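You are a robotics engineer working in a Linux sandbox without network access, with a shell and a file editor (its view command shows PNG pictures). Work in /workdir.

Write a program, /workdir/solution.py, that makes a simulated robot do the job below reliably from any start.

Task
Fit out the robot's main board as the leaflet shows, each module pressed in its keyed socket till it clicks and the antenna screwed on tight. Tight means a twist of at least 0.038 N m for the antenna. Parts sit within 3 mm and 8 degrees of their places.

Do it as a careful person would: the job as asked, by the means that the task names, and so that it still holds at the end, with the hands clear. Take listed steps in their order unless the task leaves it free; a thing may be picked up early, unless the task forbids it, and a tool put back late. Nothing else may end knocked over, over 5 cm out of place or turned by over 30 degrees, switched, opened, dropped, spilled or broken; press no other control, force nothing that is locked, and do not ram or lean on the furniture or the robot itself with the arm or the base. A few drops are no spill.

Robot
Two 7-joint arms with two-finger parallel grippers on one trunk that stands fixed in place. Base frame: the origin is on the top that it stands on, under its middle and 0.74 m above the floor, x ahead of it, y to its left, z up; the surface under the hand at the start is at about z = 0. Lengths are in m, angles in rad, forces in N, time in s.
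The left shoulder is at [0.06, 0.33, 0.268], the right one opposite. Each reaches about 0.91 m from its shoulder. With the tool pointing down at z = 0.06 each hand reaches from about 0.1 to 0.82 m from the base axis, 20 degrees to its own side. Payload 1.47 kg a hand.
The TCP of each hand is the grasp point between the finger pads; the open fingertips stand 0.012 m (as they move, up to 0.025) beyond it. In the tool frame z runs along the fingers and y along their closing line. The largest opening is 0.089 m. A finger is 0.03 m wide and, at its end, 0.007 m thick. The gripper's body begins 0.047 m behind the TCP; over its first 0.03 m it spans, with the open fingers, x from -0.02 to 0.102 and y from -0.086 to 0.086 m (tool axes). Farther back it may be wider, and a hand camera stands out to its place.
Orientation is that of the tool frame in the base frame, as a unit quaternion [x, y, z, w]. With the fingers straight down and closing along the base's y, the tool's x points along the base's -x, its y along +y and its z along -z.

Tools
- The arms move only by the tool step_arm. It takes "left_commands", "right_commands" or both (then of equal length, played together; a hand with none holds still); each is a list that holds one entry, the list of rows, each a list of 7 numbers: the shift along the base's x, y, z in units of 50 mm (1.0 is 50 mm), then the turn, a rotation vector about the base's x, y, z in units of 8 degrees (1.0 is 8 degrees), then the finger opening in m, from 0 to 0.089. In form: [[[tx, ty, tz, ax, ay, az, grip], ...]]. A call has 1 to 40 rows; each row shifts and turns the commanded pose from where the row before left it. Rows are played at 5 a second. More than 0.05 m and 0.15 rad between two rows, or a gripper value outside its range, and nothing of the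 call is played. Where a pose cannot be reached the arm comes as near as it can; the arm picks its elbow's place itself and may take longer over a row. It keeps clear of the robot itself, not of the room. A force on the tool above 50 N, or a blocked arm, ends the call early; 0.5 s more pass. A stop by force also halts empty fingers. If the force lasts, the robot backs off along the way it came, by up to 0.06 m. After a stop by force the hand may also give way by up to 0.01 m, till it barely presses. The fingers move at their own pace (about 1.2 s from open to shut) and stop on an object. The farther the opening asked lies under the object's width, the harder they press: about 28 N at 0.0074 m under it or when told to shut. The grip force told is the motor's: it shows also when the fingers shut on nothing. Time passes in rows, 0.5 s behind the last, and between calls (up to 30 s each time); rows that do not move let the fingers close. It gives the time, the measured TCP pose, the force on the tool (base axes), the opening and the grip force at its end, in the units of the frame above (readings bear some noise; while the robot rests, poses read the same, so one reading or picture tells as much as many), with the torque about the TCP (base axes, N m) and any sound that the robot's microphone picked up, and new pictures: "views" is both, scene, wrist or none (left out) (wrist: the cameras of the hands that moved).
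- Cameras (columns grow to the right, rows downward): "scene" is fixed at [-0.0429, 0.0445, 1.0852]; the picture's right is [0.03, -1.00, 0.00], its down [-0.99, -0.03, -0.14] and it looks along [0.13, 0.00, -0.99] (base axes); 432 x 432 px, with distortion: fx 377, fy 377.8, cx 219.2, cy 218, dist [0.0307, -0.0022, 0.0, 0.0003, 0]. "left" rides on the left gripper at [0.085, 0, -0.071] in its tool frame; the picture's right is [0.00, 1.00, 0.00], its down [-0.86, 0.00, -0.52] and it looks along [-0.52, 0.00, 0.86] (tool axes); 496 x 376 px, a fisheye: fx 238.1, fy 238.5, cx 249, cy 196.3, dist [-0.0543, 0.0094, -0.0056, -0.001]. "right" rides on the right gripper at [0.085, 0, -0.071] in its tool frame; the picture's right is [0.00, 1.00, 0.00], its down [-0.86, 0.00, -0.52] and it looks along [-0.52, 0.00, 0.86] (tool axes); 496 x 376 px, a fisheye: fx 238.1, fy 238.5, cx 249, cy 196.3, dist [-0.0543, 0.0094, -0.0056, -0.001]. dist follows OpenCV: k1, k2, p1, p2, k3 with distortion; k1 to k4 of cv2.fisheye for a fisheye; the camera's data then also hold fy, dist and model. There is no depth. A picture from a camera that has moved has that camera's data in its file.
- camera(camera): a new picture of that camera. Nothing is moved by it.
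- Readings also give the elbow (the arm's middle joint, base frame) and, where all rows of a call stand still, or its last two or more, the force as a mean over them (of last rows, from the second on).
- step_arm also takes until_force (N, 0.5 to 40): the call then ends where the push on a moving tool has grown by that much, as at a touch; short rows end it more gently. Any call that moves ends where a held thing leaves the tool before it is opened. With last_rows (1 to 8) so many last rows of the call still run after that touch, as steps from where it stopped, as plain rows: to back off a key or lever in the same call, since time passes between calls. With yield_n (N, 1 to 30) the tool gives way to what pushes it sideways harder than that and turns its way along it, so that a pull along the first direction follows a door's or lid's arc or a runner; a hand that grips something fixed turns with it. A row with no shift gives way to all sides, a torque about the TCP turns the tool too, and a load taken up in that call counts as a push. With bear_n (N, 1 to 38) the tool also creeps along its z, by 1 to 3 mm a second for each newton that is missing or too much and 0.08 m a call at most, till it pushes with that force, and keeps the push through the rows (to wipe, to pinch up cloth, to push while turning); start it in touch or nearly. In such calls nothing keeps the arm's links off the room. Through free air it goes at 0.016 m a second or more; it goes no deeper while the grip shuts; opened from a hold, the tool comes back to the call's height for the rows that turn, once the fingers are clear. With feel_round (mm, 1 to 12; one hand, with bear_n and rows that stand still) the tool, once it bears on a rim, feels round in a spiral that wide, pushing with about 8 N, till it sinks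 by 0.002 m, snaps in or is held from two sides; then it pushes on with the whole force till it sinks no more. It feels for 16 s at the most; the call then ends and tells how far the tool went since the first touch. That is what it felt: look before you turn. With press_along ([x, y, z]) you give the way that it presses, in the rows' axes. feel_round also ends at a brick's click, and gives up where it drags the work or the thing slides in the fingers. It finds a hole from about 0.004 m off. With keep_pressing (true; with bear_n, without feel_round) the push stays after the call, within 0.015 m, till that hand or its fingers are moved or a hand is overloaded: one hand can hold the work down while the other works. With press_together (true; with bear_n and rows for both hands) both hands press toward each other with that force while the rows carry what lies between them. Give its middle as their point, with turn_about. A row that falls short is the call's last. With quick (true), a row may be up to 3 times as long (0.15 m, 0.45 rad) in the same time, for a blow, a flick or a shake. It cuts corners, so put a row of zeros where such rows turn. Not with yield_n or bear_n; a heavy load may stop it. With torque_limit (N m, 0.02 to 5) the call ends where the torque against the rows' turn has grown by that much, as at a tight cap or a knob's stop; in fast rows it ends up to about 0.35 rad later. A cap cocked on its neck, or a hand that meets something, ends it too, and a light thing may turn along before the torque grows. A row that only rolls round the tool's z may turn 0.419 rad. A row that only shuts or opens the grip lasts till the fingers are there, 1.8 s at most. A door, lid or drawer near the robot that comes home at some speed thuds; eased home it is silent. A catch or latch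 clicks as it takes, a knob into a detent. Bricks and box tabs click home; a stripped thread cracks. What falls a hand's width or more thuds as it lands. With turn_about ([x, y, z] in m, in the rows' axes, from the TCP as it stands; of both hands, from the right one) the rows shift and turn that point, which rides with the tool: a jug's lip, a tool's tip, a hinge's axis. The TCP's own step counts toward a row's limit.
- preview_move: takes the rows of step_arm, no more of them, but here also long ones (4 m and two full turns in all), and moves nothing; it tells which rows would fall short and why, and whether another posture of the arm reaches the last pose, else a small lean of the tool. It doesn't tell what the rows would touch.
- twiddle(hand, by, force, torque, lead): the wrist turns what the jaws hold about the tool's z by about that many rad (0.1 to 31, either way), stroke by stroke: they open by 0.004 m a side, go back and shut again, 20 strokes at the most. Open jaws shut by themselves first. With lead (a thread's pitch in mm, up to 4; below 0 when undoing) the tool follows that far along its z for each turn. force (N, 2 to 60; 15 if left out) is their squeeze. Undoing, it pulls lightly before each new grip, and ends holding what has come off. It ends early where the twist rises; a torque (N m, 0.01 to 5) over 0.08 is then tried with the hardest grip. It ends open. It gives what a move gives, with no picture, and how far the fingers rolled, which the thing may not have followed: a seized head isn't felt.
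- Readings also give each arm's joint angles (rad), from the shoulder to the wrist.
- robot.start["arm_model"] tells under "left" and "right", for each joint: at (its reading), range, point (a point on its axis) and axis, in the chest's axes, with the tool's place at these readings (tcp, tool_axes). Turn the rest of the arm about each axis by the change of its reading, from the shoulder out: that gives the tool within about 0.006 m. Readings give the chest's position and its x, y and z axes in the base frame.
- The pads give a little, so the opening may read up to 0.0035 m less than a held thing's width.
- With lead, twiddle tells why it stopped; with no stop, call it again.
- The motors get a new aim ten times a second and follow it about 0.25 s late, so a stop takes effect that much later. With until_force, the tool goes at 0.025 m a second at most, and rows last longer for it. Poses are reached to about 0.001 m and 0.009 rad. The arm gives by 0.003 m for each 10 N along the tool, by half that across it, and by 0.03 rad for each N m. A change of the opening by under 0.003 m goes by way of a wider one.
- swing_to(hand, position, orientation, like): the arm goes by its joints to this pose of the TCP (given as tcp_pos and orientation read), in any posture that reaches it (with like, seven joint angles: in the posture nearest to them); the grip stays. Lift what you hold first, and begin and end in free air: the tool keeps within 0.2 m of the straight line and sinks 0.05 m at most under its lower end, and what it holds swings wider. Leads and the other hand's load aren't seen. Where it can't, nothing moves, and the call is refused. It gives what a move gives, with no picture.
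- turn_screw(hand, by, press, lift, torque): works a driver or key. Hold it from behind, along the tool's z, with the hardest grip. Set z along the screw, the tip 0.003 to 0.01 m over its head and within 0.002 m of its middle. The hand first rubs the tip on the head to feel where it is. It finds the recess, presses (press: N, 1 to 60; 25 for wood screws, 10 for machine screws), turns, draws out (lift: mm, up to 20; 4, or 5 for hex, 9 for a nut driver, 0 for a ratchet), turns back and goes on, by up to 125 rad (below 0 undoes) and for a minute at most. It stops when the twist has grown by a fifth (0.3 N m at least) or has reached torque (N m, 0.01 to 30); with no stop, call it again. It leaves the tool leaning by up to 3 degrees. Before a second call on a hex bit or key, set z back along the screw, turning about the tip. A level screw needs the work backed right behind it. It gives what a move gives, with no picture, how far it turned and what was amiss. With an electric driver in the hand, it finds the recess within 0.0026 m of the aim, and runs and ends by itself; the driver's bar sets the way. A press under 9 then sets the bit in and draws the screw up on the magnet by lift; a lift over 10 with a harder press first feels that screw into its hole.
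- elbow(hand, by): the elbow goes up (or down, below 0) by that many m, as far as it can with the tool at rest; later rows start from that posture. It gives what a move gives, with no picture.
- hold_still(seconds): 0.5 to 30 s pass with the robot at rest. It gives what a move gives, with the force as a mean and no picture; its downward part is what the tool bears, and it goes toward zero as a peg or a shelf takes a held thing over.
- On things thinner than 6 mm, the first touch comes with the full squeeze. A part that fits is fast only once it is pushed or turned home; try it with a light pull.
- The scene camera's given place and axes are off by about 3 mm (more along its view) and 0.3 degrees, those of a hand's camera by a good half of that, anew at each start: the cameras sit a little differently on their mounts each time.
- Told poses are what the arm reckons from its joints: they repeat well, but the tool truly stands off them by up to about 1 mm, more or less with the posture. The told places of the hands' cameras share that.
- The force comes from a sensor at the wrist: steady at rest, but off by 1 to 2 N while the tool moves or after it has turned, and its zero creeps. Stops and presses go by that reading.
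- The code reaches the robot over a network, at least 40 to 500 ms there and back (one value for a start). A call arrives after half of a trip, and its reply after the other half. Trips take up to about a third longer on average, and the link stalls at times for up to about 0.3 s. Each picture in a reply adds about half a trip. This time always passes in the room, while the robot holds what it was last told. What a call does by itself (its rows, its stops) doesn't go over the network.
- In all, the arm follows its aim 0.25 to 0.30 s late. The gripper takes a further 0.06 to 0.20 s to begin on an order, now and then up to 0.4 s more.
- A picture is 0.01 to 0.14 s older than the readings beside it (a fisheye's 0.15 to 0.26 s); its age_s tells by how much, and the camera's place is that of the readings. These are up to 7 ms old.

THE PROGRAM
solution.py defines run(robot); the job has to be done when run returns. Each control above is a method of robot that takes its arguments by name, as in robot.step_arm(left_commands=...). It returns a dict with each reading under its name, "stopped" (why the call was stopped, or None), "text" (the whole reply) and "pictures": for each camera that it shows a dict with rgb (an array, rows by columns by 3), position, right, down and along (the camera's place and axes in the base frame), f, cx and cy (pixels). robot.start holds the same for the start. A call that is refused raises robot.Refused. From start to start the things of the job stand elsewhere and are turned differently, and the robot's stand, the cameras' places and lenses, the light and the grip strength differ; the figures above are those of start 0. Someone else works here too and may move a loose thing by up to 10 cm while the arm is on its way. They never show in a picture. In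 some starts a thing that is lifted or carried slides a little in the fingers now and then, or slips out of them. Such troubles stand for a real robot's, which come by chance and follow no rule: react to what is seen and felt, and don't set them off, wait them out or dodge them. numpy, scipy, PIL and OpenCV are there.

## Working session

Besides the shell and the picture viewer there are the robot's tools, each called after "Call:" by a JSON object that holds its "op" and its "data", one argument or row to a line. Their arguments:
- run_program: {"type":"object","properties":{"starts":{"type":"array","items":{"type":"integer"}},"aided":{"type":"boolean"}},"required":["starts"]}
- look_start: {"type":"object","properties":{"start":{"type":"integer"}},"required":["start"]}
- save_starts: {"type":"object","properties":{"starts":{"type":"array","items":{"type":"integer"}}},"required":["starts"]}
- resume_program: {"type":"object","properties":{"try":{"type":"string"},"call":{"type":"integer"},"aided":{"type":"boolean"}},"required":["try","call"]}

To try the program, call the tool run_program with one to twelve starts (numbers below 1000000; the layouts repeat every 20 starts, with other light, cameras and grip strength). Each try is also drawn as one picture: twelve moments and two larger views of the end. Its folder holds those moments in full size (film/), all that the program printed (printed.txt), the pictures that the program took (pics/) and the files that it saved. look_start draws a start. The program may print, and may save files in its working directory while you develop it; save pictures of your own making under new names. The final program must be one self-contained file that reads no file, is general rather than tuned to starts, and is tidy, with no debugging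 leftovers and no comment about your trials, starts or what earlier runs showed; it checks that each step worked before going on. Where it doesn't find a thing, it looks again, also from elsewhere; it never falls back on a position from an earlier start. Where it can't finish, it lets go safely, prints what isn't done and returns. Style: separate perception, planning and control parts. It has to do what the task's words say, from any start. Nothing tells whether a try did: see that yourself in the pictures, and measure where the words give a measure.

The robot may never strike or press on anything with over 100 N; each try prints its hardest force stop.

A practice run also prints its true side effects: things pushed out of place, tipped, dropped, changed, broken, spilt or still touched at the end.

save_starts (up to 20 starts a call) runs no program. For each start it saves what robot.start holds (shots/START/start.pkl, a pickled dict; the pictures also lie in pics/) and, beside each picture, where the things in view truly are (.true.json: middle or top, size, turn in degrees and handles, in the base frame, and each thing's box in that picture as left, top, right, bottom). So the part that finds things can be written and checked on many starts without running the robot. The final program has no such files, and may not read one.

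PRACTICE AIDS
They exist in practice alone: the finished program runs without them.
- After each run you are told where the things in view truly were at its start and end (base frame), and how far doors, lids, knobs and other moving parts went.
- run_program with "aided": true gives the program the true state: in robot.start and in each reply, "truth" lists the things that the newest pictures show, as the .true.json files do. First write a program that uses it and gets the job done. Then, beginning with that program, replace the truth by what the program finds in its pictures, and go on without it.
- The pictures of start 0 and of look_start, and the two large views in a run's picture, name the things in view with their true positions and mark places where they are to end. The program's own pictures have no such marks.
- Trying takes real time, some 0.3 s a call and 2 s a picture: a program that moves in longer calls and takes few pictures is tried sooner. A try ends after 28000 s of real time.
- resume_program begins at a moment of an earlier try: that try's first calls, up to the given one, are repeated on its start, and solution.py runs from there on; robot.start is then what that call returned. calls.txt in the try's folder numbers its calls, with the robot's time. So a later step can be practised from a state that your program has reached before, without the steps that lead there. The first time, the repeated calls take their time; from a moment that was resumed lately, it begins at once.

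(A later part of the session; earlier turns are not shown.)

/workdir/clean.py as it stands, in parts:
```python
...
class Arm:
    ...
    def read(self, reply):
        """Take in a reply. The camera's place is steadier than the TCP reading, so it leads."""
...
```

```bash
cd /workdir; cat src/32_fitting.py src/34_finding.py src/36_tracking.py
```

```text
# ======================================================================================
# Perception: fitting a shape to pictures
# ======================================================================================

VIEW_SHIFT = 0.35 * MM


def rough_scores(shape, spacing, sightings, R, middles):
    """How well the shape explains the sightings, for many poses at once, by points on its skin."""
    points, normals, colours, areas = shape.skin(spacing)
    points, normals = (points - shape.middle).astype(np.float32), normals.astype(np.float32)
    exposed = (shape.exposure(spacing) * areas).astype(np.float32)
    scores = np.zeros(len(R))
    for sighting, first in itertools.product(sightings, range(0, len(R), 128)):
        camera, lens, some = sighting.camera, sighting.view.lens, slice(first, first + 128)
        turned = (camera.R.T @ R[some]).astype(np.float32)
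        ahead = ((middles[some] - camera.p) @ camera.R).astype(np.float32)
        eyes = -(ahead[:, None] @ turned)[:, 0]
        local = (turned.reshape(-1, 3) @ points.T).reshape(len(turned), 3, -1) + ahead[..., None]
        columns, rows, distance = lens.project(local[:, 0], local[:, 1], local[:, 2])
        pixels = sighting.pixels(columns, rows)
        facing = np.maximum(eyes @ normals.T - (normals * points).sum(axis=1), 0)
        weights = exposed[(eyes @ OUTLOOKS.T).argmax(axis=1)] * facing / (distance * distance * distance)
        weights *= distance < sighting.depth.take(pixels) + 0.002
        scores[some] += (weights * sighting.gain(pixels, colours)).sum(axis=1) * lens.focal[0] ** 2
    return scores


def many_rotations(vectors):
    angles = np.linalg.norm(vectors, axis=1)[:, None, None] + 1e-12
    cross = np.cross(np.eye(3), vectors[:, None]) / angles
    return np.eye(3) + np.sin(angles) * cross + (1 - np.cos(angles)) * cross @ cross


def search(shape, spacing, sightings, seeds, shift, turn, keep=6, rounds=9, axes=np.eye(3)):
    """Climb from many seed poses by random steps that shrink. Returns the best distinct poses."""
    random = np.random.default_rng(0)
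    R, middles = np.array([seed.R for seed in seeds]), np.array([seed(shape.middle) for seed in seeds])
    for size, count in zip(np.geomspace(1, 0.25, rounds), np.geomspace(len(seeds), 2 * keep, rounds)):
        tries = int(np.clip(900 / len(R), 6, 40))
        steps = random.normal(size=(len(R), tries, 6)) * np.r_[shift, turn] * size
        steps *= random.uniform(0.2, 1.2, (len(R), tries, 2)).repeat(3, axis=2)
        steps[:, 0] = 0
        steps = (steps.reshape(-1, 3) @ axes.T).reshape(-1, 6)
        R, middles = many_rotations(steps[:, 3:]) @ R.repeat(tries, 0), middles.repeat(tries, 0) + steps[:, :3]
        scores = rough_scores(shape, spacing, sightings, R, middles)
        best = scores.reshape(-1, tries).argmax(axis=1) + np.arange(0, len(R), tries)
        best = best[np.argsort(-scores[best])]
        best = best[distinct(R[best], middles[best], 20 * DEG * size ** 0.5, 3 * max(shift))][:round(count)]
        R, middles = R[best], middles[best]
    return [Pose(rotated, middle - rotated @ shape.middle) for rotated, middle in zip(R[:keep], middles)]


def distinct(R, places, angle, distance):
    """Which poses of a ranked list are not near a better one."""
    flat = R.reshape(-1, 9)
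    near = (flat @ flat.T > 1 + 2 * math.cos(angle)) & (np.abs(places - places[:, None]).max(axis=2) < distance)
    return ~np.tril(near, -1).any(axis=1)


def visible_edges(shape, pose, sighting):
    """Points on the edges that show, the direction across each, and the colours on either side."""
    camera, focal = sighting.camera, sighting.view.lens.focal[0]
    eye = pose.inverse(camera.p)
    starts, ends, normals, others = np.moveaxis(shape.edges, 1, 0)
    front, other_front = ((eye - starts) * normals).sum(axis=1) > 0, ((eye - starts) * others).sum(axis=1) > 0
    chosen = (front != other_front) | (front & ((normals * others).sum(axis=1) < 0.85))
    starts, ends = starts[chosen], ends[chosen]
    lengths = np.linalg.norm(unit(starts - eye) - unit(ends - eye), axis=1) * focal
    counts = np.round(lengths / max(2.5, lengths.sum() / 1200)).astype(int)
    edge = np.repeat(np.arange(len(counts)), counts)
    along = (np.arange(len(edge)) - (np.cumsum(counts) - counts)[edge] + 0.5) / counts[edge]
    points = starts[edge] + along[:, None] * (ends - starts)[edge]
    across = unit(np.cross((ends - starts)[edge], points - eye))
    distance = np.linalg.norm(points - eye, axis=1)
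    sides = []
    for offset in (-1.2, 1.2):
        beside = points + across * (offset * distance / focal)[:, None]
        depth, colour, normal = shape.cast(eye, unit(beside - eye))
        pixels = sighting.pixels(*sighting.view.project(pose(beside) + sighting.shift)[:2])
        behind = sighting.depth.take(pixels)
        own = depth < behind + MM
        sides.append((np.where(own, depth, behind), np.where(own, colour, sighting.colour.take(pixels)),
                      normal * own[:, None]))
    (depth, colour, normal), (other_depth, other_colour, other_normal) = sides
    shows = np.minimum(depth, other_depth) > distance * 0.975
    shows &= shape.cast(eye, unit(points - eye))[0] > distance - 0.3 * MM
    shows &= (colour != other_colour) | ((normal * other_normal).sum(axis=1) < 0.75)
    return pose(points[shows]), across[shows] @ pose.R.T, colour[shows], other_colour[shows]


def find_edges(sighting, points, across, colour, other_colour, span):
    """Look across each expected edge for a real one. Returns how far off it is, and a weight."""
    view, odds = sighting.view, sighting.odds
    pixel = np.linalg.norm(points - sighting.camera.p, axis=1) / view.lens.focal[0]
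    steps = np.arange(-2 * span - 4, 2 * span + 5) / 2
    line = (points + sighting.shift)[:, None] + across[:, None] * (pixel[:, None] * steps)[..., None]
    columns, rows, _ = view.project(line)
    profile = cv2.remap(view.rgb, columns.astype(np.float32), rows.astype(np.float32), cv2.INTER_LINEAR)
    contrast = np.linalg.norm(profile[:, 6:-2] - profile[:, 2:-6], axis=2)
    cells = sighting.cells.take(sighting.pixels(columns, rows))
    before, after = odds[cells[:, :-8], colour[:, None]], odds[cells[:, 8:], other_colour[:, None]]
    plausible = 1 / (1 + np.exp(-2 * (before + 1.2))) / (1 + np.exp(-2 * (after + 1.2)))
    strength = contrast ** 2 / (contrast ** 2 + 14 ** 2) * plausible
    peaks = np.zeros_like(strength)
    peaks[:, 1:-1] = strength[:, 1:-1] * (contrast[:, 1:-1] >= np.maximum(contrast[:, :-2], contrast[:, 2:]))
    best = np.clip((peaks * np.exp(-(steps[4:-4] / span) ** 2)).argmax(axis=1), 1, peaks.shape[1] - 2)
    each = np.arange(len(points))
    low, top, high = (contrast[each, best + i] for i in (-1, 0, 1))
    offset = steps[4:-4][best] + np.clip(0.25 * (high - low) / np.maximum(2 * top - low - high, 1e-6), -0.25, 0.25)
    weight = peaks[each, best] * np.where(colour == other_colour, 0.4, 1.0)
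    return offset * pixel, weight / pixel ** 2


@dataclass
class Belief:
    """A pose known beforehand, with how far it may be off along and about the given axes."""
    pose: Pose
    shift: tuple
    turn: tuple
    axes: np.ndarray = field(default_factory=lambda: np.eye(3))

    def pull(self, pose, pivot):
        """Its information matrix, and the step from a pose back to it."""
        information = np.zeros((6, 6))
        information[:3, :3] = self.axes @ np.diag(np.power(self.shift, -2.0)) @ self.axes.T
        information[3:, 3:] = self.axes @ np.diag(np.power(self.turn, -2.0)) @ self.axes.T
        return information, np.r_[self.pose(pivot) - pose(pivot), rotation_vector(self.pose.R @ pose.R.T)]


def refine(shape, pose, sightings, belief=None, spans=(6, 5, 4, 3, 2, 2)):
    """Move the shape till its edges lie on those in the pictures. Each view may shift a little."""
    belief = belief or Belief(pose, (10 * MM,) * 3, (20 * DEG,) * 3)
    for sighting in sightings:
        sighting.shift = np.zeros(3)
    for span in spans:
        middle = pose(shape.middle)
        information, back = belief.pull(pose, shape.middle)
        matrix, vector = np.zeros((6 + 3 * len(sightings),) * 2), np.zeros(6 + 3 * len(sightings))
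        matrix[:6, :6], vector[:6] = information, information @ back
        for i, sighting in enumerate(sightings):
            own = np.arange(6 + 3 * i, 9 + 3 * i)
            matrix[own, own], vector[own] = VIEW_SHIFT ** -2, -sighting.shift * VIEW_SHIFT ** -2
            points, across, colour, other_colour = visible_edges(shape, pose, sighting)
            if len(points):
                offsets, weights = find_edges(sighting, points, across, colour, other_colour, span)
                pixels = offsets * sighting.view.lens.focal[0] / np.linalg.norm(points - sighting.camera.p, axis=1)
                weights = weights / (1 + (pixels / (0.3 * span)) ** 2) / 2
                slopes, used = np.c_[across, np.cross(points - middle, across), across], np.r_[:6, own]
                matrix[np.ix_(used, used)] += slopes.T @ (slopes * weights[:, None])
                vector[used] += slopes.T @ (weights * offsets)
        step = np.linalg.solve(matrix, vector)
        pose = pose.turned(step[3:6], middle).shifted(step[:3])
        for sighting, shift in zip(sightings, step[6:].reshape(-1, 3)):
            sighting.shift = sighting.shift + shift
    return pose


def evidence(shape, pose, sightings):
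    """The gain from putting the shape there, summed over its pixels, and how many those are."""
    gains = np.concatenate([sighting.gain(*sighting.cover(shape, pose)) for sighting in sightings])
    return float(gains.sum()), len(gains)


@dataclass
class Fit:
    """A pose that a part may have, with the evidence for it."""
    pose: Pose
    gain: float
    area: int

    @property
    def quality(self):
        return self.gain / (self.area + 100)
# ======================================================================================
# Perception: finding the things
# ======================================================================================

MAP_STEP = 4 * MM
MAP = np.stack(np.meshgrid(np.arange(-0.16, 0.8, MAP_STEP), np.arange(-0.8, 0.8, MAP_STEP), 0, indexing='ij'), -1)[:, :, 0]
COARSE_MAP = MAP[::5, ::5].reshape(-1, 3)
LEVEL = dict(shift=(0.02, 0.02, 0.3 * MM), turn=(0.1 * DEG, 0.1 * DEG, 10 * DEG))


def mount_error(view):
    """How far the camera truly sits from its told place, in the tool frame, judged by the fingers:
    they are where it is black inside their outline, and not black just outside of it."""
    (plates, _), cover = view.hand
    sighting = Sighting(view, [cover], view.tool.p, 0.06)
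    places = view.tool(np.array(list(itertools.product(np.arange(-7.5, 7.6, 1.5) * MM, repeat=3))))
    inner, outer = (rough_scores(shape, 2 * MM, [sighting], np.array([view.tool.R] * len(places)),
                                 places + view.tool.R @ shape.middle)
                    for shape in (plates, finger_shapes(round(view.opening, 4), margin=2)[0]))
    pose = Pose(view.tool.R, places[np.argmax(inner - 0.5 * outer)])
    pose = refine(plates, pose, [sighting], Belief(view.tool, (4 * MM,) * 3, (0.1 * DEG,) * 3))
    return (view.tool.p - pose.p - sighting.shift) @ view.tool.R


def votes(sightings, pictures, height):
    """Lay one value per pixel of each sighting on the map, at a height, and average over them."""
    total, weight = 0.0, 0.0
    for sighting, picture in zip(sightings, pictures):
        columns, rows, distance = sighting.view.project(MAP + height * Z)
        pixels = sighting.pixels(columns, rows)
        seen = (distance < sighting.depth.take(pixels) + 0.02) / distance ** 2
        total, weight = total + seen * picture.take(pixels), weight + seen
    return total / (weight + 1.0)


def blurred(values, radius):
    return cv2.GaussianBlur(values, (0, 0), radius / MAP_STEP)


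def peaks(values, apart, count):
    """The places of the highest summits on the map, with their heights."""
    cells = np.flatnonzero(values == ndimage.maximum_filter(values, round(2 * apart / MAP_STEP) + 1))
    cells = cells[np.argsort(-values.take(cells))[:count]]
    return list(zip(MAP.reshape(-1, 3)[cells], values.take(cells)))


def find_table(world, views):
    """The table top: the outline round the bench and all the mat joined to it, a little inside its edge."""
    sightings = [Sighting(view, [(world.robot_shape, Pose())] + view.hand) for view in views]
    mat = blurred(votes(sightings, [colour_odds()[sighting.cells, MAT] > 0.5 for sighting in sightings], 0), 0.008)
    bench = (np.abs(world.bench.inverse(MAP)) < np.abs(PLATES.corners).max(axis=0) + 0.03).all(axis=-1)
    patches, _ = ndimage.label(ndimage.binary_erosion(mat > 0.7, iterations=2) | bench)
    points = MAP[patches == patches[bench][0]]
    points = np.vstack([points, world.table.corners] if world.table else [points])[:, :2] / MM
    outline = cv2.approxPolyDP(points[ConvexHull(points).vertices].astype(np.float32), 8, True)[:, 0]
    return Shape([Prism(outline[ConvexHull(outline).vertices], -10, 0, MAT)])


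def find_bench(world, views):
    """The bench's pose, or None where the views do not show it well."""
    sightings = [Sighting(view, world.things() + view.hand) for view in views]
    green = votes(sightings, [colour_odds()[sighting.cells, BOARD] for sighting in sightings], 0.026)
    seeds = [Pose.flat(*place[:2], yaw * DEG) for place, _ in peaks(blurred(np.maximum(green, 0), 0.04), 0.1, 3)
             for yaw in range(0, 180, 15)]
    pose = search(PLATES, 20 * MM, sightings, seeds, (0.012, 0.012, 0), (0, 0, 5 * DEG), keep=1, rounds=5)[0]
    poses = [refine(BENCH, guess, sightings, Belief(guess, **LEVEL)) for guess in (pose, pose @ Pose.flat(0, 0, math.pi))]
    fit = max((Fit(pose, *evidence(BENCH, pose, sightings)) for pose in poses), key=lambda fit: fit.gain)
    trace('bench', fit.quality, fit.area) #DEV
    return fit.pose if fit.area > 20000 and fit.quality > 1 else None


def find_leaflet(world, views):
    """The leaflet's pose, or None. It stands on the mat, somewhere ahead, and faces the robot."""
    sightings = [Sighting(view, world.things([LEAFLET]) + view.hand) for view in views]
    poses = [Pose.flat(x, y, math.atan2(y, x) + (yaw - 90) * DEG) for x in np.arange(0.2, 0.8, 0.08)
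             for y in np.arange(-0.5, 0.51, 0.1) for yaw in (-30, 0, 30)]
    for spacing, shift, turn, keep in ((35 * MM, 0.03, 10 * DEG, 3), (12 * MM, 0.02, 2 * DEG, 1)):
        poses = search(LEAFLET_ON_MAT, spacing, sightings, poses, (shift, shift, 0), (0, 0, turn), keep)
    pose = refine(LEAFLET, poses[0], sightings, Belief(poses[0], **LEVEL), spans=(12, 9, 6, 4, 3))
    fit = Fit(pose, *evidence(LEAFLET_ON_MAT, pose, sightings))
    trace('leaflet', fit.quality, fit.area) #DEV
    return pose if fit.area > 20000 and fit.quality > 0.8 else None


def settled(world, kind, pose, without):
    """The pose, lowered or raised onto what bears it; on the open mat, also laid as it would rest."""
    points = pose(kind.body.groups[0][0])
    gaps = Obstacles(world.supports() + world.part_blocks(without)).distances(points).min(axis=1)
    down = min(kind.rests, key=lambda rest: pose.R[2] @ rest)
    if gaps[1:].min() > 2 * MM and angle_between(pose.R @ down, -Z) < 30 * DEG:
        pose = pose.turned(swing(pose.R @ down, -Z), pose(kind.shape.middle))
        gaps = pose(kind.hull)[:, 2]
    return pose.shifted(-Z * (gaps.min() - np.clip(gaps.min(), -MM, MM)))


def sightings_of(world, kind, spot, views, without=(), light=ANY_LIGHT):
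    things = world.things(without)
    return [Sighting(view, things + view.hand, spot, kind.shape.reach + 0.022, light) for view in views]


def fit_part(world, kind, spot, views, without=(), guess=None):
    """The best fit of a part near a spot, and its lead over the best fit that is turned otherwise."""
    sightings = sightings_of(world, kind, spot, views, without, USUAL_LIGHT)

    def fitted(start):
        free = refine(kind.shape, start, sightings)
        pose = settled(world, kind, free, without)
        if pose.angle_to(free) > 2 * DEG:
            level = Belief(pose, (5 * MM, 5 * MM, 0.7 * MM), LEVEL['turn'])
            pose = settled(world, kind, refine(kind.shape, pose, sightings, level, spans=(4, 3, 2)), without)
        return Fit(pose, *evidence(kind.shape, pose, sightings))

    def climbed(seeds, size, **options):
        return search(kind.shape, round(kind.shape.reach / 4.2, 4), sightings, seeds, (size * 5 * MM,) * 3,
                      (size * 12 * DEG,) * 3, **options)

    lift = Z * world.height_at(spot)
    seeds = [kind.resting(down, *spot[:2], yaw * DEG).shifted(lift) for down in kind.rests for yaw in range(0, 360, 30)]
    fits = [fitted(pose) for pose in climbed(seeds, 1.0, keep=3) + ([guess] if guess else [])]
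    best = max(fits, key=lambda fit: fit.gain)
    if best.quality > 1.5:
        fits += [fitted(climbed([best.pose @ turn], 0.4, keep=1, rounds=6)[0]) for turn in kind.lookalikes]
        best = max(fits, key=lambda fit: fit.gain)
    return best, best.gain - max([fit.gain for fit in fits if not kind.same_way(fit.pose, best.pose)] + [0])


def views_of(spot, views, count, things=()):
    """The nearest views in which a spot shows."""
    points, found = spot + 0.012 * OUTLOOKS[::16], []
    for view in views:
        local = view.camera.inverse(points)
        columns, rows, distance = view.lens.project(*local.T)
        shows = (np.minimum(columns, rows) > 0) & (rows < view.lens.size[0]) & (columns < view.lens.size[1])
        shows &= local[:, 2] > distance * math.cos(FIELD_OF_VIEW)
        shows &= distance < render(view.camera, unit(local), [*things, *view.hand])[0] + 0.03
        if shows.mean() > 0.8:
            found.append((distance[0], view))
    return [view for _, view in sorted(found, key=lambda pair: pair[0])[:count]]


def find_parts(world, views):
    """Add to the world those missing parts that the views show. Returns the spots that it cannot explain."""
    if not views or not world.missing():
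        return []
    things = world.things()
    sightings = [Sighting(view, things + view.hand) for view in views]
    maps, leads = {}, []
    for kind in world.missing():
        marked = [np.clip(colour_odds()[:, kind.marks].max(axis=1)[s.cells] - s.expected, 0, 5) * (s.colour < PAPER)
                  for s in sightings]
        maps[kind] = np.max([blurred(votes(sightings, marked, height), 0.005) for height in (0.008, 0.024)], axis=0)
    for spot, strength in peaks(np.max(list(maps.values()), axis=0), 0.012, 30):
        spot = spot + Z * 0.016
        if strength < 0.6 or not world.missing():
            break
        if Obstacles(world.furniture() + world.hazards + world.part_blocks()).distances(spot).min() < 0.006:
            continue
        cell, near = tuple(np.rint((spot - MAP[0, 0]) / MAP_STEP).astype(int)[:2]), views_of(spot, views, 4, things)
        fits = [(fit_part(world, kind, spot, near)[0], kind) for kind in world.missing()
                if maps[kind][cell] > 0.4 * strength and len(near) > 1]
        fit, kind = max(fits, key=lambda pair: pair[0].gain, default=(None, None))
        trace('   spot', spot[:2], round(strength, 2), [(k.name[:3], int(f.gain), round(f.quality, 1)) for f, k in fits]) #DEV
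        if fit and fit.quality > 2.2:
            world.parts.append(Part(kind, fit.pose))
        else:
            leads.append(spot)
    return leads
# ======================================================================================
# Perception: keeping track of things that have been found
# ======================================================================================

FAINT_FIT = -0.6


def near(kind, pose, other, shift, turn):
    """Whether two poses of a part are as good as the same."""
    return norm(pose(kind.shape.middle) - other(kind.shape.middle)) < shift and (
        angle_between(pose.R[:, 2], other.R[:, 2]) if kind is ANTENNA else pose.angle_to(other)) < turn


def shows_gone(world, part, view, without=()):
    """Whether a view shows, where a part should be, too much of what lies behind it."""
    sighting, = sightings_of(world, part.kind, part.middle, [view], [part, *without])
    pixels, colours = sighting.cover(part.kind.shape, part.pose)
    bare = (sighting.gain(pixels, colours) < -2) & (sighting.expected.take(pixels) > 0)
    trace('      bare', part.kind.name, 'share %.2f of %d, gain %.1f' % (bare.sum() / (len(pixels) + 1), len(pixels), sighting.gain(pixels, colours).sum() / (len(pixels) + 1))) if bare.sum() > 0.1 * len(pixels) else None #DEV
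    return bare.sum() > 0.22 * len(pixels) + 60


def clutter(world, part, views):
    """The share of the rim round a part in which the views show something unknown."""
    strange, count = 0, 1
    for sighting in sightings_of(world, part.kind, part.middle, views, [part], USUAL_LIGHT):
        distance, beside = norm(part.middle - sighting.camera.p), np.ones(sighting.cells.shape, np.uint8)
        beside.flat[sighting.cover(part.kind.shape, part.pose)[0]] = 0
        away = cv2.distanceTransform(beside, cv2.DIST_L2, 3) * distance / sighting.view.lens.focal[0]
        rim = (away > 2 * MM) & (away < 8 * MM) & (sighting.depth > distance - 0.03)
        strange, count = strange + (sighting.expected[rim] < -1.5).sum(), count + rim.sum()
    return strange / count


def as_seen(shape, pose, sightings, belief=None):
    """The fit of a shape near a pose, placed as the last view has it: each arm is a little off."""
    pose = refine(shape, pose, sightings, belief)
    return Fit(pose.shifted(sightings[-1].shift), *evidence(shape, pose, sightings))


def track_part(world, part, view):
    """A resting part's pose as a new view has it."""
    sightings = sightings_of(world, part.kind, part.middle, part.views[-2:] + [view], [part])
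    fit = as_seen(part.kind.shape, part.pose, sightings, Belief(part.pose, (2 * MM,) * 3, (0.3 * DEG, 0.3 * DEG, DEG)))
    return settled(world, part.kind, fit.pose, [part])


def track_bench(world, views, spot, reach):
    """The bench's pose near a spot, as the last view has it."""
    sightings = [Sighting(view, world.things([BENCH]) + view.hand, spot, reach, ANY_LIGHT) for view in views]
    belief = Belief(world.bench, (1.5 * MM, 1.5 * MM, 0.5 * MM), (0.03 * DEG, 0.03 * DEG, 0.15 * DEG))
    return as_seen(BENCH, world.bench, sightings, belief).pose


def track_place(world, pose, views):
    """A pose on the board, as the last view has it."""
    return track_bench(world, views, pose.p + 0.01 * Z, 0.06) @ world.bench.inverse @ pose


def shows_seated(world, part, views):
    """Whether the views show a part in its place on the board, against which it may stand out but faintly."""
    if not views:
        return False
    place = track_place(world, part.pose, views)
    sightings = sightings_of(world, part.kind, part.middle, views, [part])
    fit = as_seen(part.kind.shape, place, sightings, Belief(place, (2 * MM,) * 3, (3 * DEG,) * 3))
    trace('sits', part.kind.name, 'q %.1f area %d' % (fit.quality, fit.area), offset(place, fit.pose, part.kind.shape), compare(part.kind, fit.pose)) #DEV
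    return fit.quality > FAINT_FIT and near(part.kind, fit.pose, place, 4 * MM, 8 * DEG)


def track_held(world, part, view, grip):
    """The fit of a part between the fingers: where it was, unless it has clearly slid on the pads.
    One camera cannot tell every such shift from every other, so it is taken to slide downward."""
    shape, closing = part.kind.shape, view.tool.R[:, 1]
    down = unit(closing * closing[2] - Z)
    axes = np.array([np.cross(closing, down), closing, down]).T
    sightings = sightings_of(world, part.kind, part.middle, [view], [part])
    twist = (1.5 if grip.round else 0.2) * DEG

    def fitted(pose, slide):
        belief = Belief(pose, (0.3 * MM, 0.3 * MM, slide), (twist, 0.2 * DEG, twist), axes)
        return as_seen(shape, pose, sightings, belief)

    shifts = np.arange(2, 16)[:, None] * MM * down
    scores = rough_scores(shape, round(shape.reach / 10, 4), sightings, np.array([part.pose.R] * len(shifts)),
                          part.middle + shifts)
    firm, slid = fitted(part.pose, 0.3 * MM), fitted(part.pose.shifted(shifts[np.argmax(scores)]), 2 * MM)
    trace('held', 'firm %.0f slid %.0f area %d' % (firm.gain, slid.gain, firm.area), *[offset(part.pose, f.pose, shape, axes) for f in (firm, slid)]) #DEV
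    snapshot('held', world, part, view, grip) #DEV
    sunk = (slid.pose.p - firm.pose.p) @ down > 1.5 * MM
    return slid if sunk and slid.gain > firm.gain + 0.02 * abs(firm.gain) + 150 else firm
```

```bash
cd /workdir; cat src/50_motion_planning.py; awk 'length>120{print FILENAME":"FNR": "length}' clean.py
```

```text
# ======================================================================================
# Planning: postures, routes and camera places
# ======================================================================================

ROW_SHIFT, ROW_TURN = 0.045, 0.14
JOINT_MARGIN = np.array([0.15, 0.1, 0.15, 0.06, 0.2, 0.1, 0.2])
STRAIGHT_WRIST, STRAIGHT_ELBOW = 0.2, 0.75
TRAVEL_GAP = 0.02


class Kinematics:
    """One arm's joints, as robot.start describes them."""

    def __init__(self, model, chest):
        self.zero = np.array(model['at'])
        self.range = np.array(model['range'])
        self.points = chest(np.array(model['point']))
        self.axes = unit(np.array(model['axis']) @ chest.R.T)
        u, _, vt = np.linalg.svd(np.array(model['tool_axes']).T)
        self.tool = chest @ Pose(u @ vt, model['tcp'])
        self.foot = self.points[0] * (1, 1, 0)
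        upper_arm = self.forward(np.array([0, 0.5, 0, 2, 0, 1, 0]))[1][2] - self.points[0]
        self.heading = math.atan2(upper_arm[1], upper_arm[0])
        self.outward = math.copysign(65 * DEG, self.foot[1])
        self.parking_place = self.foot + rotation(Z * self.outward) @ X * 0.42 + 0.33 * Z
        self.barred = []
        self.parked_blocks = self.blocks(self.posture(Pose(tool_rotation(self.outward + math.pi), self.parking_place)))

    def forward(self, joints):
        """The tool's pose, and a point on each joint's axis with that axis."""
        R, shift, points, axes = np.eye(3), np.zeros(3), np.empty((7, 3)), np.empty((7, 3))
        for i, (point, axis, angle) in enumerate(zip(self.points, self.axes, joints - self.zero)):
            points[i], axes[i] = R @ point + shift, R @ axis
            R = R @ rotation(axis * angle)
            shift = points[i] - R @ point
        return Pose(R, shift) @ self.tool, points, axes

    def azimuth(self, point):
        return math.atan2(point[1] - self.foot[1], point[0] - self.foot[0])

    def radius(self, points):
        return np.linalg.norm((points - self.foot)[..., :2], axis=-1)

    def solve(self, joints, goal, free=slice(None), rounds=6):
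        """The joints nearest to the given ones that reach the goal, or None."""
        joints = joints.copy()
        for _ in range(rounds):
            tool, points, axes = self.forward(joints)
            error = np.r_[goal.p - tool.p, rotation_vector(goal.R @ tool.R.T)]
            if np.abs(error).max() < 5e-4:
                return joints
            jacobian = np.vstack([np.cross(axes, tool.p - points).T, axes.T])[:, free]
            step = jacobian.T @ np.linalg.solve(jacobian @ jacobian.T + 1e-5 * np.eye(6), error)
            joints[free] += step / max(1.0, np.abs(step).max() / 0.4)
        return None

    def ease(self, joints):
        """How far the joints keep from their limits and from straightness: under 0 is too near."""
        room = np.minimum(joints - self.range[:, 0], self.range[:, 1] - joints) / JOINT_MARGIN
        return min(room.min(), joints[5] / STRAIGHT_WRIST, 1 + (joints[3] - STRAIGHT_ELBOW) / 0.3) - 1

    def posture(self, tool):
        """The elbow-up joints for a tool pose, or None where the arm cannot take it with ease."""
        wrist = tool(-0.247 * Z)
        if not 0.17 < self.radius(wrist) < 0.78:
            return None
        joints = np.array([(self.azimuth(wrist) - self.heading) * self.axes[0, 2], 0.2, 0, 2.1, 0, 0.85, 0])
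        guess, _, axes = self.forward(joints)
        joints[6] = wrap(yaw_and_lean(tool.R)[0] - yaw_and_lean(guess.R)[0]) * np.sign(axes[6, 2])
        joints = self.solve(joints, tool, free=[0, 1, 3, 4, 5, 6], rounds=14)
        if joints is None:
            return None
        joints[6] = wrap(joints[6])
        return joints if self.ease(joints) > 0 else None

    def twist(self, joints):
        """How far the joints have drifted from the plain, elbow-up posture."""
        posture = self.posture(self.forward(joints)[0])
        return math.pi if posture is None else np.abs(joints - posture).max()

    def strain(self, tool, obstacles):
        """A cost for holding the tool there; infinite where the arm cannot, or its forearm is not clear."""
        joints = self.posture(tool)
        if joints is None or self.forearm(joints).clearance(obstacles) < 0.015:
            return math.inf
        return 0.4 * max(0.0, 2 - self.ease(joints))

    def follow(self, joints, poses):
        """The joints at each pose of a path, moved as little as can be, as the robot does."""
        trail, least = [], min(-0.6, self.ease(joints) - 0.1)
        for pose in poses:
            moved = self.solve(joints, pose)
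            if moved is None or np.abs(moved - joints).max() > 0.7 or self.ease(moved) < least:
                return None
            if any(norm(pose.p - bar.p) < 0.025 and pose.angle_to(bar) < 10 * DEG for bar in self.barred):
                return None
            joints = moved
            trail.append(joints)
        return trail

    def forearm(self, joints):
        points = self.forward(joints)[1]
        wrist, elbow = points[5], points[3]
        return Body([(wrist, 0.075), (np.linspace(wrist, elbow, 6), 0.06)])

    def blocks(self, joints):
        """The whole arm, as an obstacle to the other one."""
        tool, points, _ = self.forward(joints)
        shoulder, elbow, wrist = points[0], points[3], points[5]
        return [Block.rod(shoulder - 0.07 * Z, shoulder + 0.07 * Z, 0.115), Block.rod(shoulder, elbow, 0.11),
                Block.rod(elbow, wrist, 0.1), Block.rod(tool(-0.32 * Z), tool(0.03 * Z), 0.115)]

    def parking_pose(self, tool):
        """Out to the arm's own side, with the wrist rolled about as it is now."""
        roll = wrap(yaw_and_lean(tool.R)[0] - self.azimuth(tool.p) - math.pi)
        return Pose(tool_rotation(np.clip(roll, -2, 2) + self.outward + math.pi), self.parking_place)

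    def line(self, start, goal, joints=None, shift=ROW_SHIFT):
        """Poses along a straight move. The tool turns the way that keeps the last joint in range."""
        (yaw, lean), (goal_yaw, goal_lean) = yaw_and_lean(start.R), yaw_and_lean(goal.R)
        turn = wrap(goal_yaw - yaw)
        final = None if joints is None else self.posture(goal)
        if final is not None:
            sense = np.sign(self.forward(joints)[2][6, 2])
            wanted = (final[6] - joints[6]) * sense + self.azimuth(goal.p) - self.azimuth(start.p)
            turn += 2 * math.pi * round((wanted - turn) / (2 * math.pi))
        count = math.ceil(max(1, norm(goal.p - start.p) / shift, (abs(turn) + norm(goal_lean - lean)) / ROW_TURN))
        return [Pose(tool_rotation(yaw + t * turn, lean + t * (goal_lean - lean)), start.p + t * (goal.p - start.p))
                for t in np.arange(1, count + 1) / count]


@dataclass
class Route:
    """Straight legs of tool poses, with the tool and the joints at their end."""
    legs: list
    tool: Pose
    joints: np.ndarray

    @property
    def poses(self):
        return [pose for leg in self.legs for pose in leg]


def lifted(pose, height):
    return pose.shifted(Z * max(0.0, height - pose.p[2]))


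def upright(pose):
    return Pose(tool_rotation(yaw_and_lean(pose.R)[0]), pose.p)


class Router:
    """Finds clear routes for a body from one tool pose to another, through places that are `allowed`.
    Near both ends it may pass closer to things."""

    def __init__(self, kinematics, joints, start, goal, body, obstacles, allowed):
        self.kinematics, self.body, self.obstacles, self.allowed = kinematics, body, obstacles, allowed
        self.start, self.goal, self.origin = start, goal, Route([], start, joints)
        self.ends = [(pose.p, body.clearance(obstacles, pose) - 1.5 * MM) for pose in (start, goal)]
        self.forearm_gap = min(0.005, kinematics.forearm(joints).clearance(obstacles) - 0.005)

    def clear(self, pose):
        gaps = [gap + 0.12 * max(0.0, norm(pose.p - end) - 0.025) for end, gap in self.ends]
        return self.allowed(pose.p) and self.body.clears(self.obstacles, pose, min(TRAVEL_GAP, *gaps))

    def extended(self, route, stops):
        """The route carried on straight from stop to stop, or None where that is not clear."""
        for stop in stops:
            if norm(stop.p - route.tool.p) < 0.2 * MM and route.tool.angle_to(stop) < 0.1 * DEG:
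                continue
            leg = self.kinematics.line(route.tool, stop, route.joints)
            between = (a.shifted((b.p - a.p) * t) for a, b in zip([route.tool] + leg, leg) for t in (0.25, 0.5, 0.75))
            trail = all(map(self.clear, itertools.chain(leg, between))) and self.kinematics.follow(route.joints, leg)
            if not trail or any(self.kinematics.forearm(joints).clearance(self.obstacles) < self.forearm_gap
                                for joints in trail):
                return None
            route = Route(route.legs + [leg], stop, trail[-1])
        return route

    def doorsteps(self, end):
        """Poses near an end of the route from which to go up: the end itself, and some with more room."""
        def room(pose):
            return min(self.body.clearance(self.obstacles, pose.shifted(z * Z), 0.07) for z in (0, 0.1))

        ways = [-end.R[:, 2], *OUTLOOKS[(OUTLOOKS[:, 2] > 0.1) & (OUTLOOKS[:, 2] < 0.9)][::2]]
        steps = [end.shifted(0.08 * way) for way in ways
                 if all(self.clear(end.shifted(length * way)) for length in (0.08, 0.04, 0.02, 0.01))]
        return list(dict.fromkeys([end] + steps[:1] + sorted(steps, key=room)[-1:]))

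    def arches(self, out, into):
        """Lists of stops that lead up, across and down again, the lowest first."""
        floor = max(out.p[2], into.p[2])
        for height in sorted({max(floor, height) for height in (0, 0.11, 0.15, 0.22, 0.33)}):
            yield [out, lifted(out, height), lifted(into, height), into]
        halfway = (self.kinematics.azimuth(out.p) + self.kinematics.azimuth(into.p)) / 2
        for height in (0.15, 0.25):
            first, last = lifted(out, height), lifted(into, height)
            inner = self.kinematics.foot + rotation(Z * halfway) @ X * 0.4 + Z * max(height, floor)
            yield [out, first, last, into]
            yield [out, first, upright(first), upright(last), last, into]
            yield [out, first, Pose(upright(first).R, inner), Pose(upright(last).R, inner), last, into]

    def wanderings(self, exits, entries):
        """Grow a tree of short legs toward random poses, and try to reach the goal from each new branch."""
        random, kinematics = np.random.default_rng(0), self.kinematics
        tree = list(filter(None, (self.extended(self.origin, [pose]) for pose in exits)))
        low, high = sorted(kinematics.azimuth(pose.p) for pose in (self.start, self.goal))
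        for _ in range(120):
            azimuth, radius, height, roll = random.uniform((low - 0.6, 0.25, 0.1, -2.5), (high + 0.6, 0.6, 0.4, 2.5))
            aim = Pose(tool_rotation(azimuth + math.pi + roll),
                       kinematics.foot + rotation(Z * azimuth) @ X * radius + Z * height)
            route = min(tree, key=lambda route: norm(route.tool.p - aim.p) + 0.1 * route.tool.angle_to(aim))
            route = self.extended(route, kinematics.line(route.tool, aim, route.joints)[:random.integers(2, 7)][-1:])
            if route:
                tree.append(route)
                into = entries[random.integers(len(entries))]
                yield self.extended(route, [lifted(into, random.uniform(0.05, 0.25)), into, self.goal])

    def attempts(self):
        yield self.extended(self.origin, [self.goal])
        yield from (self.extended(self.origin, stops) for stops in self.arches(self.start, self.goal))
        exits, entries = self.doorsteps(self.start), self.doorsteps(self.goal)
        for out, into in list(itertools.product(exits, entries))[1:]:
            yield from (self.extended(self.origin, stops + [self.goal]) for stops in self.arches(out, into))
        yield from self.wanderings(exits, entries)

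    def routes(self, then):
        """Yield routes from which the arm can go on through the poses `then`, the simplest first."""
        for route in filter(None, self.attempts()):
            if self.kinematics.follow(route.joints, then) is not None:
                yield route

    def can_swing(self, posture):
        """Whether the way is clear if the joints go evenly to a posture."""
        trail = np.linspace(self.origin.joints, posture, 40)
        poses = [self.kinematics.forward(joints)[0] for joints in trail]
        return (all(self.allowed(pose.p) and self.body.clears(self.obstacles, pose, TRAVEL_GAP - 3 * MM) for pose in poses)
                and all(self.kinematics.forearm(joints).clears(self.obstacles, Pose(), 0.0) for joints in trail))


@functools.lru_cache(maxsize=None)
def camera_places():
    """Ways to face a target: the tool's yaw and rotation, the direction to the camera, a cost."""
    rays = unit([(right, down, 1) for right in (-0.7, -0.35, 0, 0.35, 0.7) for down in (-0.6, -0.4, -0.2)])
    places = []
    for yaw, pitch in itertools.product(np.arange(0, 360, 30) * DEG, np.array([0, -20, 20, -35]) * DEG):
        R = tool_rotation(yaw, rotation(Z * yaw) @ Y * pitch)
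        places += [(yaw, R, -R @ CAMERA_MOUNT.R @ ray, abs(pitch) + abs(ray[0])) for ray in rays]
    return [np.array(column) for column in zip(*[place for place in places if place[2][2] > math.cos(55 * DEG)])]


def plan_views(kinematics, tool, body, target, distance, cameras, obstacles, screens):
    """Yield (cost, tool pose) for seeing a target from another side than the cameras so far did."""
    yaws, rotations, sides, costs = (np.concatenate([column] * 3) for column in camera_places())
    farther = np.repeat([1, 1.3, 1.7], len(yaws) // 3)
    places = target + sides * (distance * farther)[:, None] - rotations @ CAMERA_MOUNT.p
    offsets = places - kinematics.foot
    rolls = wrap(yaws - np.arctan2(offsets[:, 1], offsets[:, 0]) + math.pi)
    turns = np.abs(rolls - wrap(yaw_and_lean(tool.R)[0] - kinematics.azimuth(tool.p) + math.pi))
    if len(cameras):
        novelty = np.arccos(np.minimum((sides @ unit(np.array(cameras) - target).T).max(axis=1), 1))
        costs = costs + 5 * np.maximum(0, 1 - novelty / (55 * DEG))
    else:
        costs = costs + 4 * np.maximum(0, 0.85 - sides[:, 2])
    wrists = kinematics.radius(places - 0.247 * rotations[:, :, 2])
    costs = costs + 3 * (farther - 1) + 0.5 * turns + np.linalg.norm(places - tool.p, axis=1)
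    costs = costs + 12 * np.maximum(0, np.abs(wrists - 0.45) - 0.17)
    possible = (obstacles.distances(places).min(axis=0) > 0.03) & (np.abs(rolls) < 2.85) & (np.abs(wrists - 0.47) < 0.27)
    for i in np.flatnonzero(possible)[np.argsort(costs[possible])]:
        pose = Pose(rotations[i], places[i])
        sight = target + np.arange(0.018, distance * farther[i], 0.004)[:, None] * sides[i]
        if (body.clears(obstacles, pose, TRAVEL_GAP) and screens.distances(sight).min() > 0.004
                and kinematics.strain(pose, obstacles) < 0.7):
            yield costs[i], pose
clean.py:585: 121
clean.py:628: 121
clean.py:1122: 123
clean.py:1182: 122
clean.py:1608: 123
clean.py:1639: 121
clean.py:1866: 125
clean.py:2208: 121
clean.py:2478: 122
```

```bash
cd /workdir; for n in 585 628 1122 1182 1608 1639 1866 2208 2478; do sed -n "${n}p" clean.py; done; cat > unused.py <<'E'
import ast,re,collections
src=open('/workdir/clean.py').read(); t=ast.parse(src)
names=collections.Counter(re.findall(r'[A-Za-z_]\w*',src))
defs=set()
for n in ast.walk(t):
    if isinstance(n,(ast.FunctionDef,ast.ClassDef)): defs.add(n.name)
    if isinstance(n,ast.Name) and isinstance(n.ctx,ast.Store): defs.add(n.id)
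    if isinstance(n,ast.Attribute) and isinstance(n.ctx,ast.Store): defs.add(n.attr)
    if isinstance(n,ast.arg): defs.add(n.arg)
    if isinstance(n,ast.alias): defs.add(n.name)
print('once:',sorted(d for d in defs if names[d]==1))
loads=collections.Counter(n.attr for n in ast.walk(t) if isinstance(n,ast.Attribute) and isinstance(n.ctx,ast.Load))
print('attr never loaded:',sorted({n.attr for n in ast.walk(t) if isinstance(n,ast.Attribute) and isinstance(n.ctx,ast.Store) and not loads[n.attr]}))
for f in ast.walk(t):
    if isinstance(f,ast.FunctionDef):
        st={n.id for n in ast.walk(f) if isinstance(n,ast.Name) and isinstance(n.ctx,ast.Store)}|{a.arg for a in f.args.args}
        ld={n.id for n in ast.walk(f) if isinstance(n,ast.Name) and isinstance(n.ctx,ast.Load)}
        u=st-ld-{'_','self'}
        if u: print('unused in',f.name,u)
import builtins
alld=defs|set(dir(builtins))|{'np'}|{n.name for n in ast.walk(t) if isinstance(n,ast.ExceptHandler)}
print('undefined:',{n.id for n in ast.walk(t) if isinstance(n,ast.Name) and n.id not in alld})
print('long:',[i+1 for i,l in enumerate(src.splitlines()) if len(l)>120])
E
python3 unused.py; grep -n "0\.247" clean.py; cat devwrap.py | head -80
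```

```text
ARM_FOOT_BLOCKS = [ARM_COLUMN, Block.between((-66, -66, 0), (66, 66, 14), 66), Block.between((-92, -35, 0), (0, 35, 65))]
        plates.append(Prism(grown(rectangle(30, 7, at=(0, side * (gap + 3.5))), margin), tip - 37, tip + margin, FINGER))
MAP = np.stack(np.meshgrid(np.arange(-0.16, 0.8, MAP_STEP), np.arange(-0.8, 0.8, MAP_STEP), 0, indexing='ij'), -1)[:, :, 0]
    poses = [refine(BENCH, guess, sightings, Belief(guess, **LEVEL)) for guess in (pose, pose @ Pose.flat(0, 0, math.pi))]
        return (all(self.allowed(pose.p) and self.body.clears(self.obstacles, pose, TRAVEL_GAP - 3 * MM) for pose in poses)
    possible = (obstacles.distances(places).min(axis=0) > 0.03) & (np.abs(rolls) < 2.85) & (np.abs(wrists - 0.47) < 0.27)
        cost, pick = cheapest(cheapest_first(places, complete, slack=0.25 + crowding(self.world, pose @ middle, grip.width)))
        """Go by the joints to the plain posture for the first goal that can be reached so. Returns whether one could."""
                stages = [(goal.shifted(unit(way_out) * max(0.0, min(left, (arm.tool.p - goal.p) @ unit(way_out)))), pace)
once: ['PAD_LENGTH', '__add__', '__call__', '__matmul__', 'numpy', 'run']
attr never loaded: ['distortion', 'reply']
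undefined: set()
long: [585, 628, 1122, 1182, 1608, 1639, 1866, 2208, 2478]
1435:        wrist = tool(-0.247 * Z)
1636:    wrists = kinematics.radius(places - 0.247 * rotations[:, :, 2])


# ---------------------------------------------------------------- development only
import os, sys, time, pickle, traceback, types
np.set_printoptions(precision=4, suppress=True, linewidth=250, legacy='1.25')
class Dev: calls = 0; t = 0.0; truth = {}; last = []; out = None; t0 = time.time(); pic = 0; cap = 2000
def trace(*a):
    def f(x):
        if isinstance(x, float): return '%.3g' % x
        if isinstance(x, list): return '[' + ' '.join(f(y) for y in x) + ']'
        return str(x)
    print('%4d %6.1f ' % (Dev.calls, Dev.t) + ' '.join(f(x) for x in a), file=Dev.out or sys.stdout, flush=True)
def offset(a, b, shape, axes=np.eye(3)):
    return '(mm %.1f %.1f %.1f deg %.1f %.1f %.1f)' % (*((b(shape.middle) - a(shape.middle)) @ axes / MM), *(rotation_vector(b.R @ a.R.T) @ axes / DEG))
def compare(kind, pose):
    m = pose(kind.shape.middle); s = 'at %.3f %.3f %.3f tilt %.0f' % (*m, angle_between(pose.R[:, 2], Z) / DEG)
    T = [t for t in Dev.last if t['name'] == kind.name and norm(m - t['centre']) < 0.03] or [t for t in Dev.truth.values() if t['name'] == kind.name]
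    if not T: return s
    t = min(T, key=lambda t: norm(m - t['centre']))
    return s + ' TRUE-EST(%.1f %.1f %.1f tilt %s yaw %.1f)' % (*((t['centre'] - m) / MM), t['tilt'], wrap(t['yaw'] * DEG - pose.yaw) / DEG)
def truth_of(arm): return 'F %s T %s' % (arm.reply.get(arm.name + '_mean force', arm.reply[arm.name + '_ft_force']), arm.reply[arm.name + '_torque'])
class Proxy:
    def __init__(s, robot): s.r = robot; s.start = robot.start; s.Refused = robot.Refused; s.note(robot.start)
    def note(s, d):
        Dev.t = d.get('time_s', Dev.t)
        if d.get('truth') and d.get('pictures'):
            Dev.last = d['truth']
            for t in d['truth']: Dev.truth[(t['name'], tuple(np.round(t['centre'], 2)))] = t
    def __getattr__(s, name):
        def call(**kw):
            Dev.calls += 1
            if Dev.t > Dev.cap or time.time() - Dev.t0 > 1.5 * Dev.cap or os.path.exists('/workdir/STOP'): raise TimeoutError('dev cap')
            try: d = getattr(s.r, name)(**kw)
            except s.Refused as e: trace('  REFUSED', name, str(e)[:200]); raise
            s.note(d); hand = kw.get('hand') or ('left' if 'left_commands' in kw else 'right')
            extra = [l for l in d['text'].split('\n') if not re.match(r'(time_s|left_|right_|chest|views|pictures|truth|(left|right) joints allow|\s*$)', l)]
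            extra = [l.split('; the commanded')[0].replace('the force on the tool changed by as much as was asked', 'force')[:230] for l in extra if 'pics/' not in l and 'every row is in reach' not in l]
            opts = {k: v for k, v in kw.items() if k in ('until_force', 'bear_n', 'feel_round', 'by', 'torque_limit')}
            if name != 'preview_move' or extra:
                rows = len(kw[hand + '_commands'][0]) if hand + '_commands' in kw else ''
                trace('   .', name, hand[0], rows, opts or '', np.round(np.array(d.get(hand + '_tcp_pos', [0])) * 1000, 1), 'w', d.get(hand + '_gripper_width'), 'PIC' * bool(d.get('pictures')), extra or '')
            return d
        return call
def shared():
    S = {('kind', k.name): k for k in STEPS}; S.update({('grip', k.name, i): g for k in STEPS for i, g in enumerate(k.grips)})
    S.update({('class', n): c for n, c in globals().items() if isinstance(c, type) and c.__module__ == Pose.__module__}); return S
def save(obj, fn):
    ids = {id(v): k for k, v in shared().items()}
    class P(pickle.Pickler):
        def persistent_id(s, o):
            if isinstance(o, Proxy): return ('robot',)
            if isinstance(o, Lens): return ('lens', o.size, o.focal, o.centre, o.distortion)
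            return ids.get(id(o))
        def reducer_override(s, o):
            if isinstance(o, View): return o.__reduce_ex__(4)[:2] + ({k: v for k, v in o.__dict__.items() if k not in ('rgb', 'cells')},)
            return NotImplemented
    with open(fn, 'wb') as f: P(f, 4).dump(obj)
def restore(fn, robot=None):
    S = shared()
    class U(pickle.Unpickler):
        def persistent_load(s, k): return robot if k == ('robot',) else lens_of(*k[1:]) if k[0] == 'lens' else S[k]
    out = U(open(fn, 'rb')).load()
    for w in [getattr(out[0], 'world', out[0])]:
        for p in getattr(w, 'parts', []): p.__dict__.setdefault('misses', [])
        for k in getattr(w, 'arms', []): k.__dict__.setdefault('barred', [])
    return out
def checkpoint(job):
    if Dev.out:
        trace('ROUND', job.step and job.step.name, 'real %.0f cpu %.0f' % (time.time() - Dev.t0, time.process_time()))
        save((job, Dev.calls, Dev.truth), 'ck_%04d.pkl' % Dev.calls)
def snapshot(name, *things):
    if Dev.out: save(things, 'snap_%04d_%s.pkl' % (Dev.calls, name))
plain_run = run
def run(robot):
    global Job
    Dev.out = open('trace.txt', 'w'); proxy = Proxy(robot)
    if robot.start['time_s'] > 0.5:
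        job, Dev.calls, Dev.truth = restore(open('/workdir/resume.txt').read().strip(), proxy)
        real = Job; Job = lambda robot: job; globals()['Job_'] = real
        _shared = shared
```

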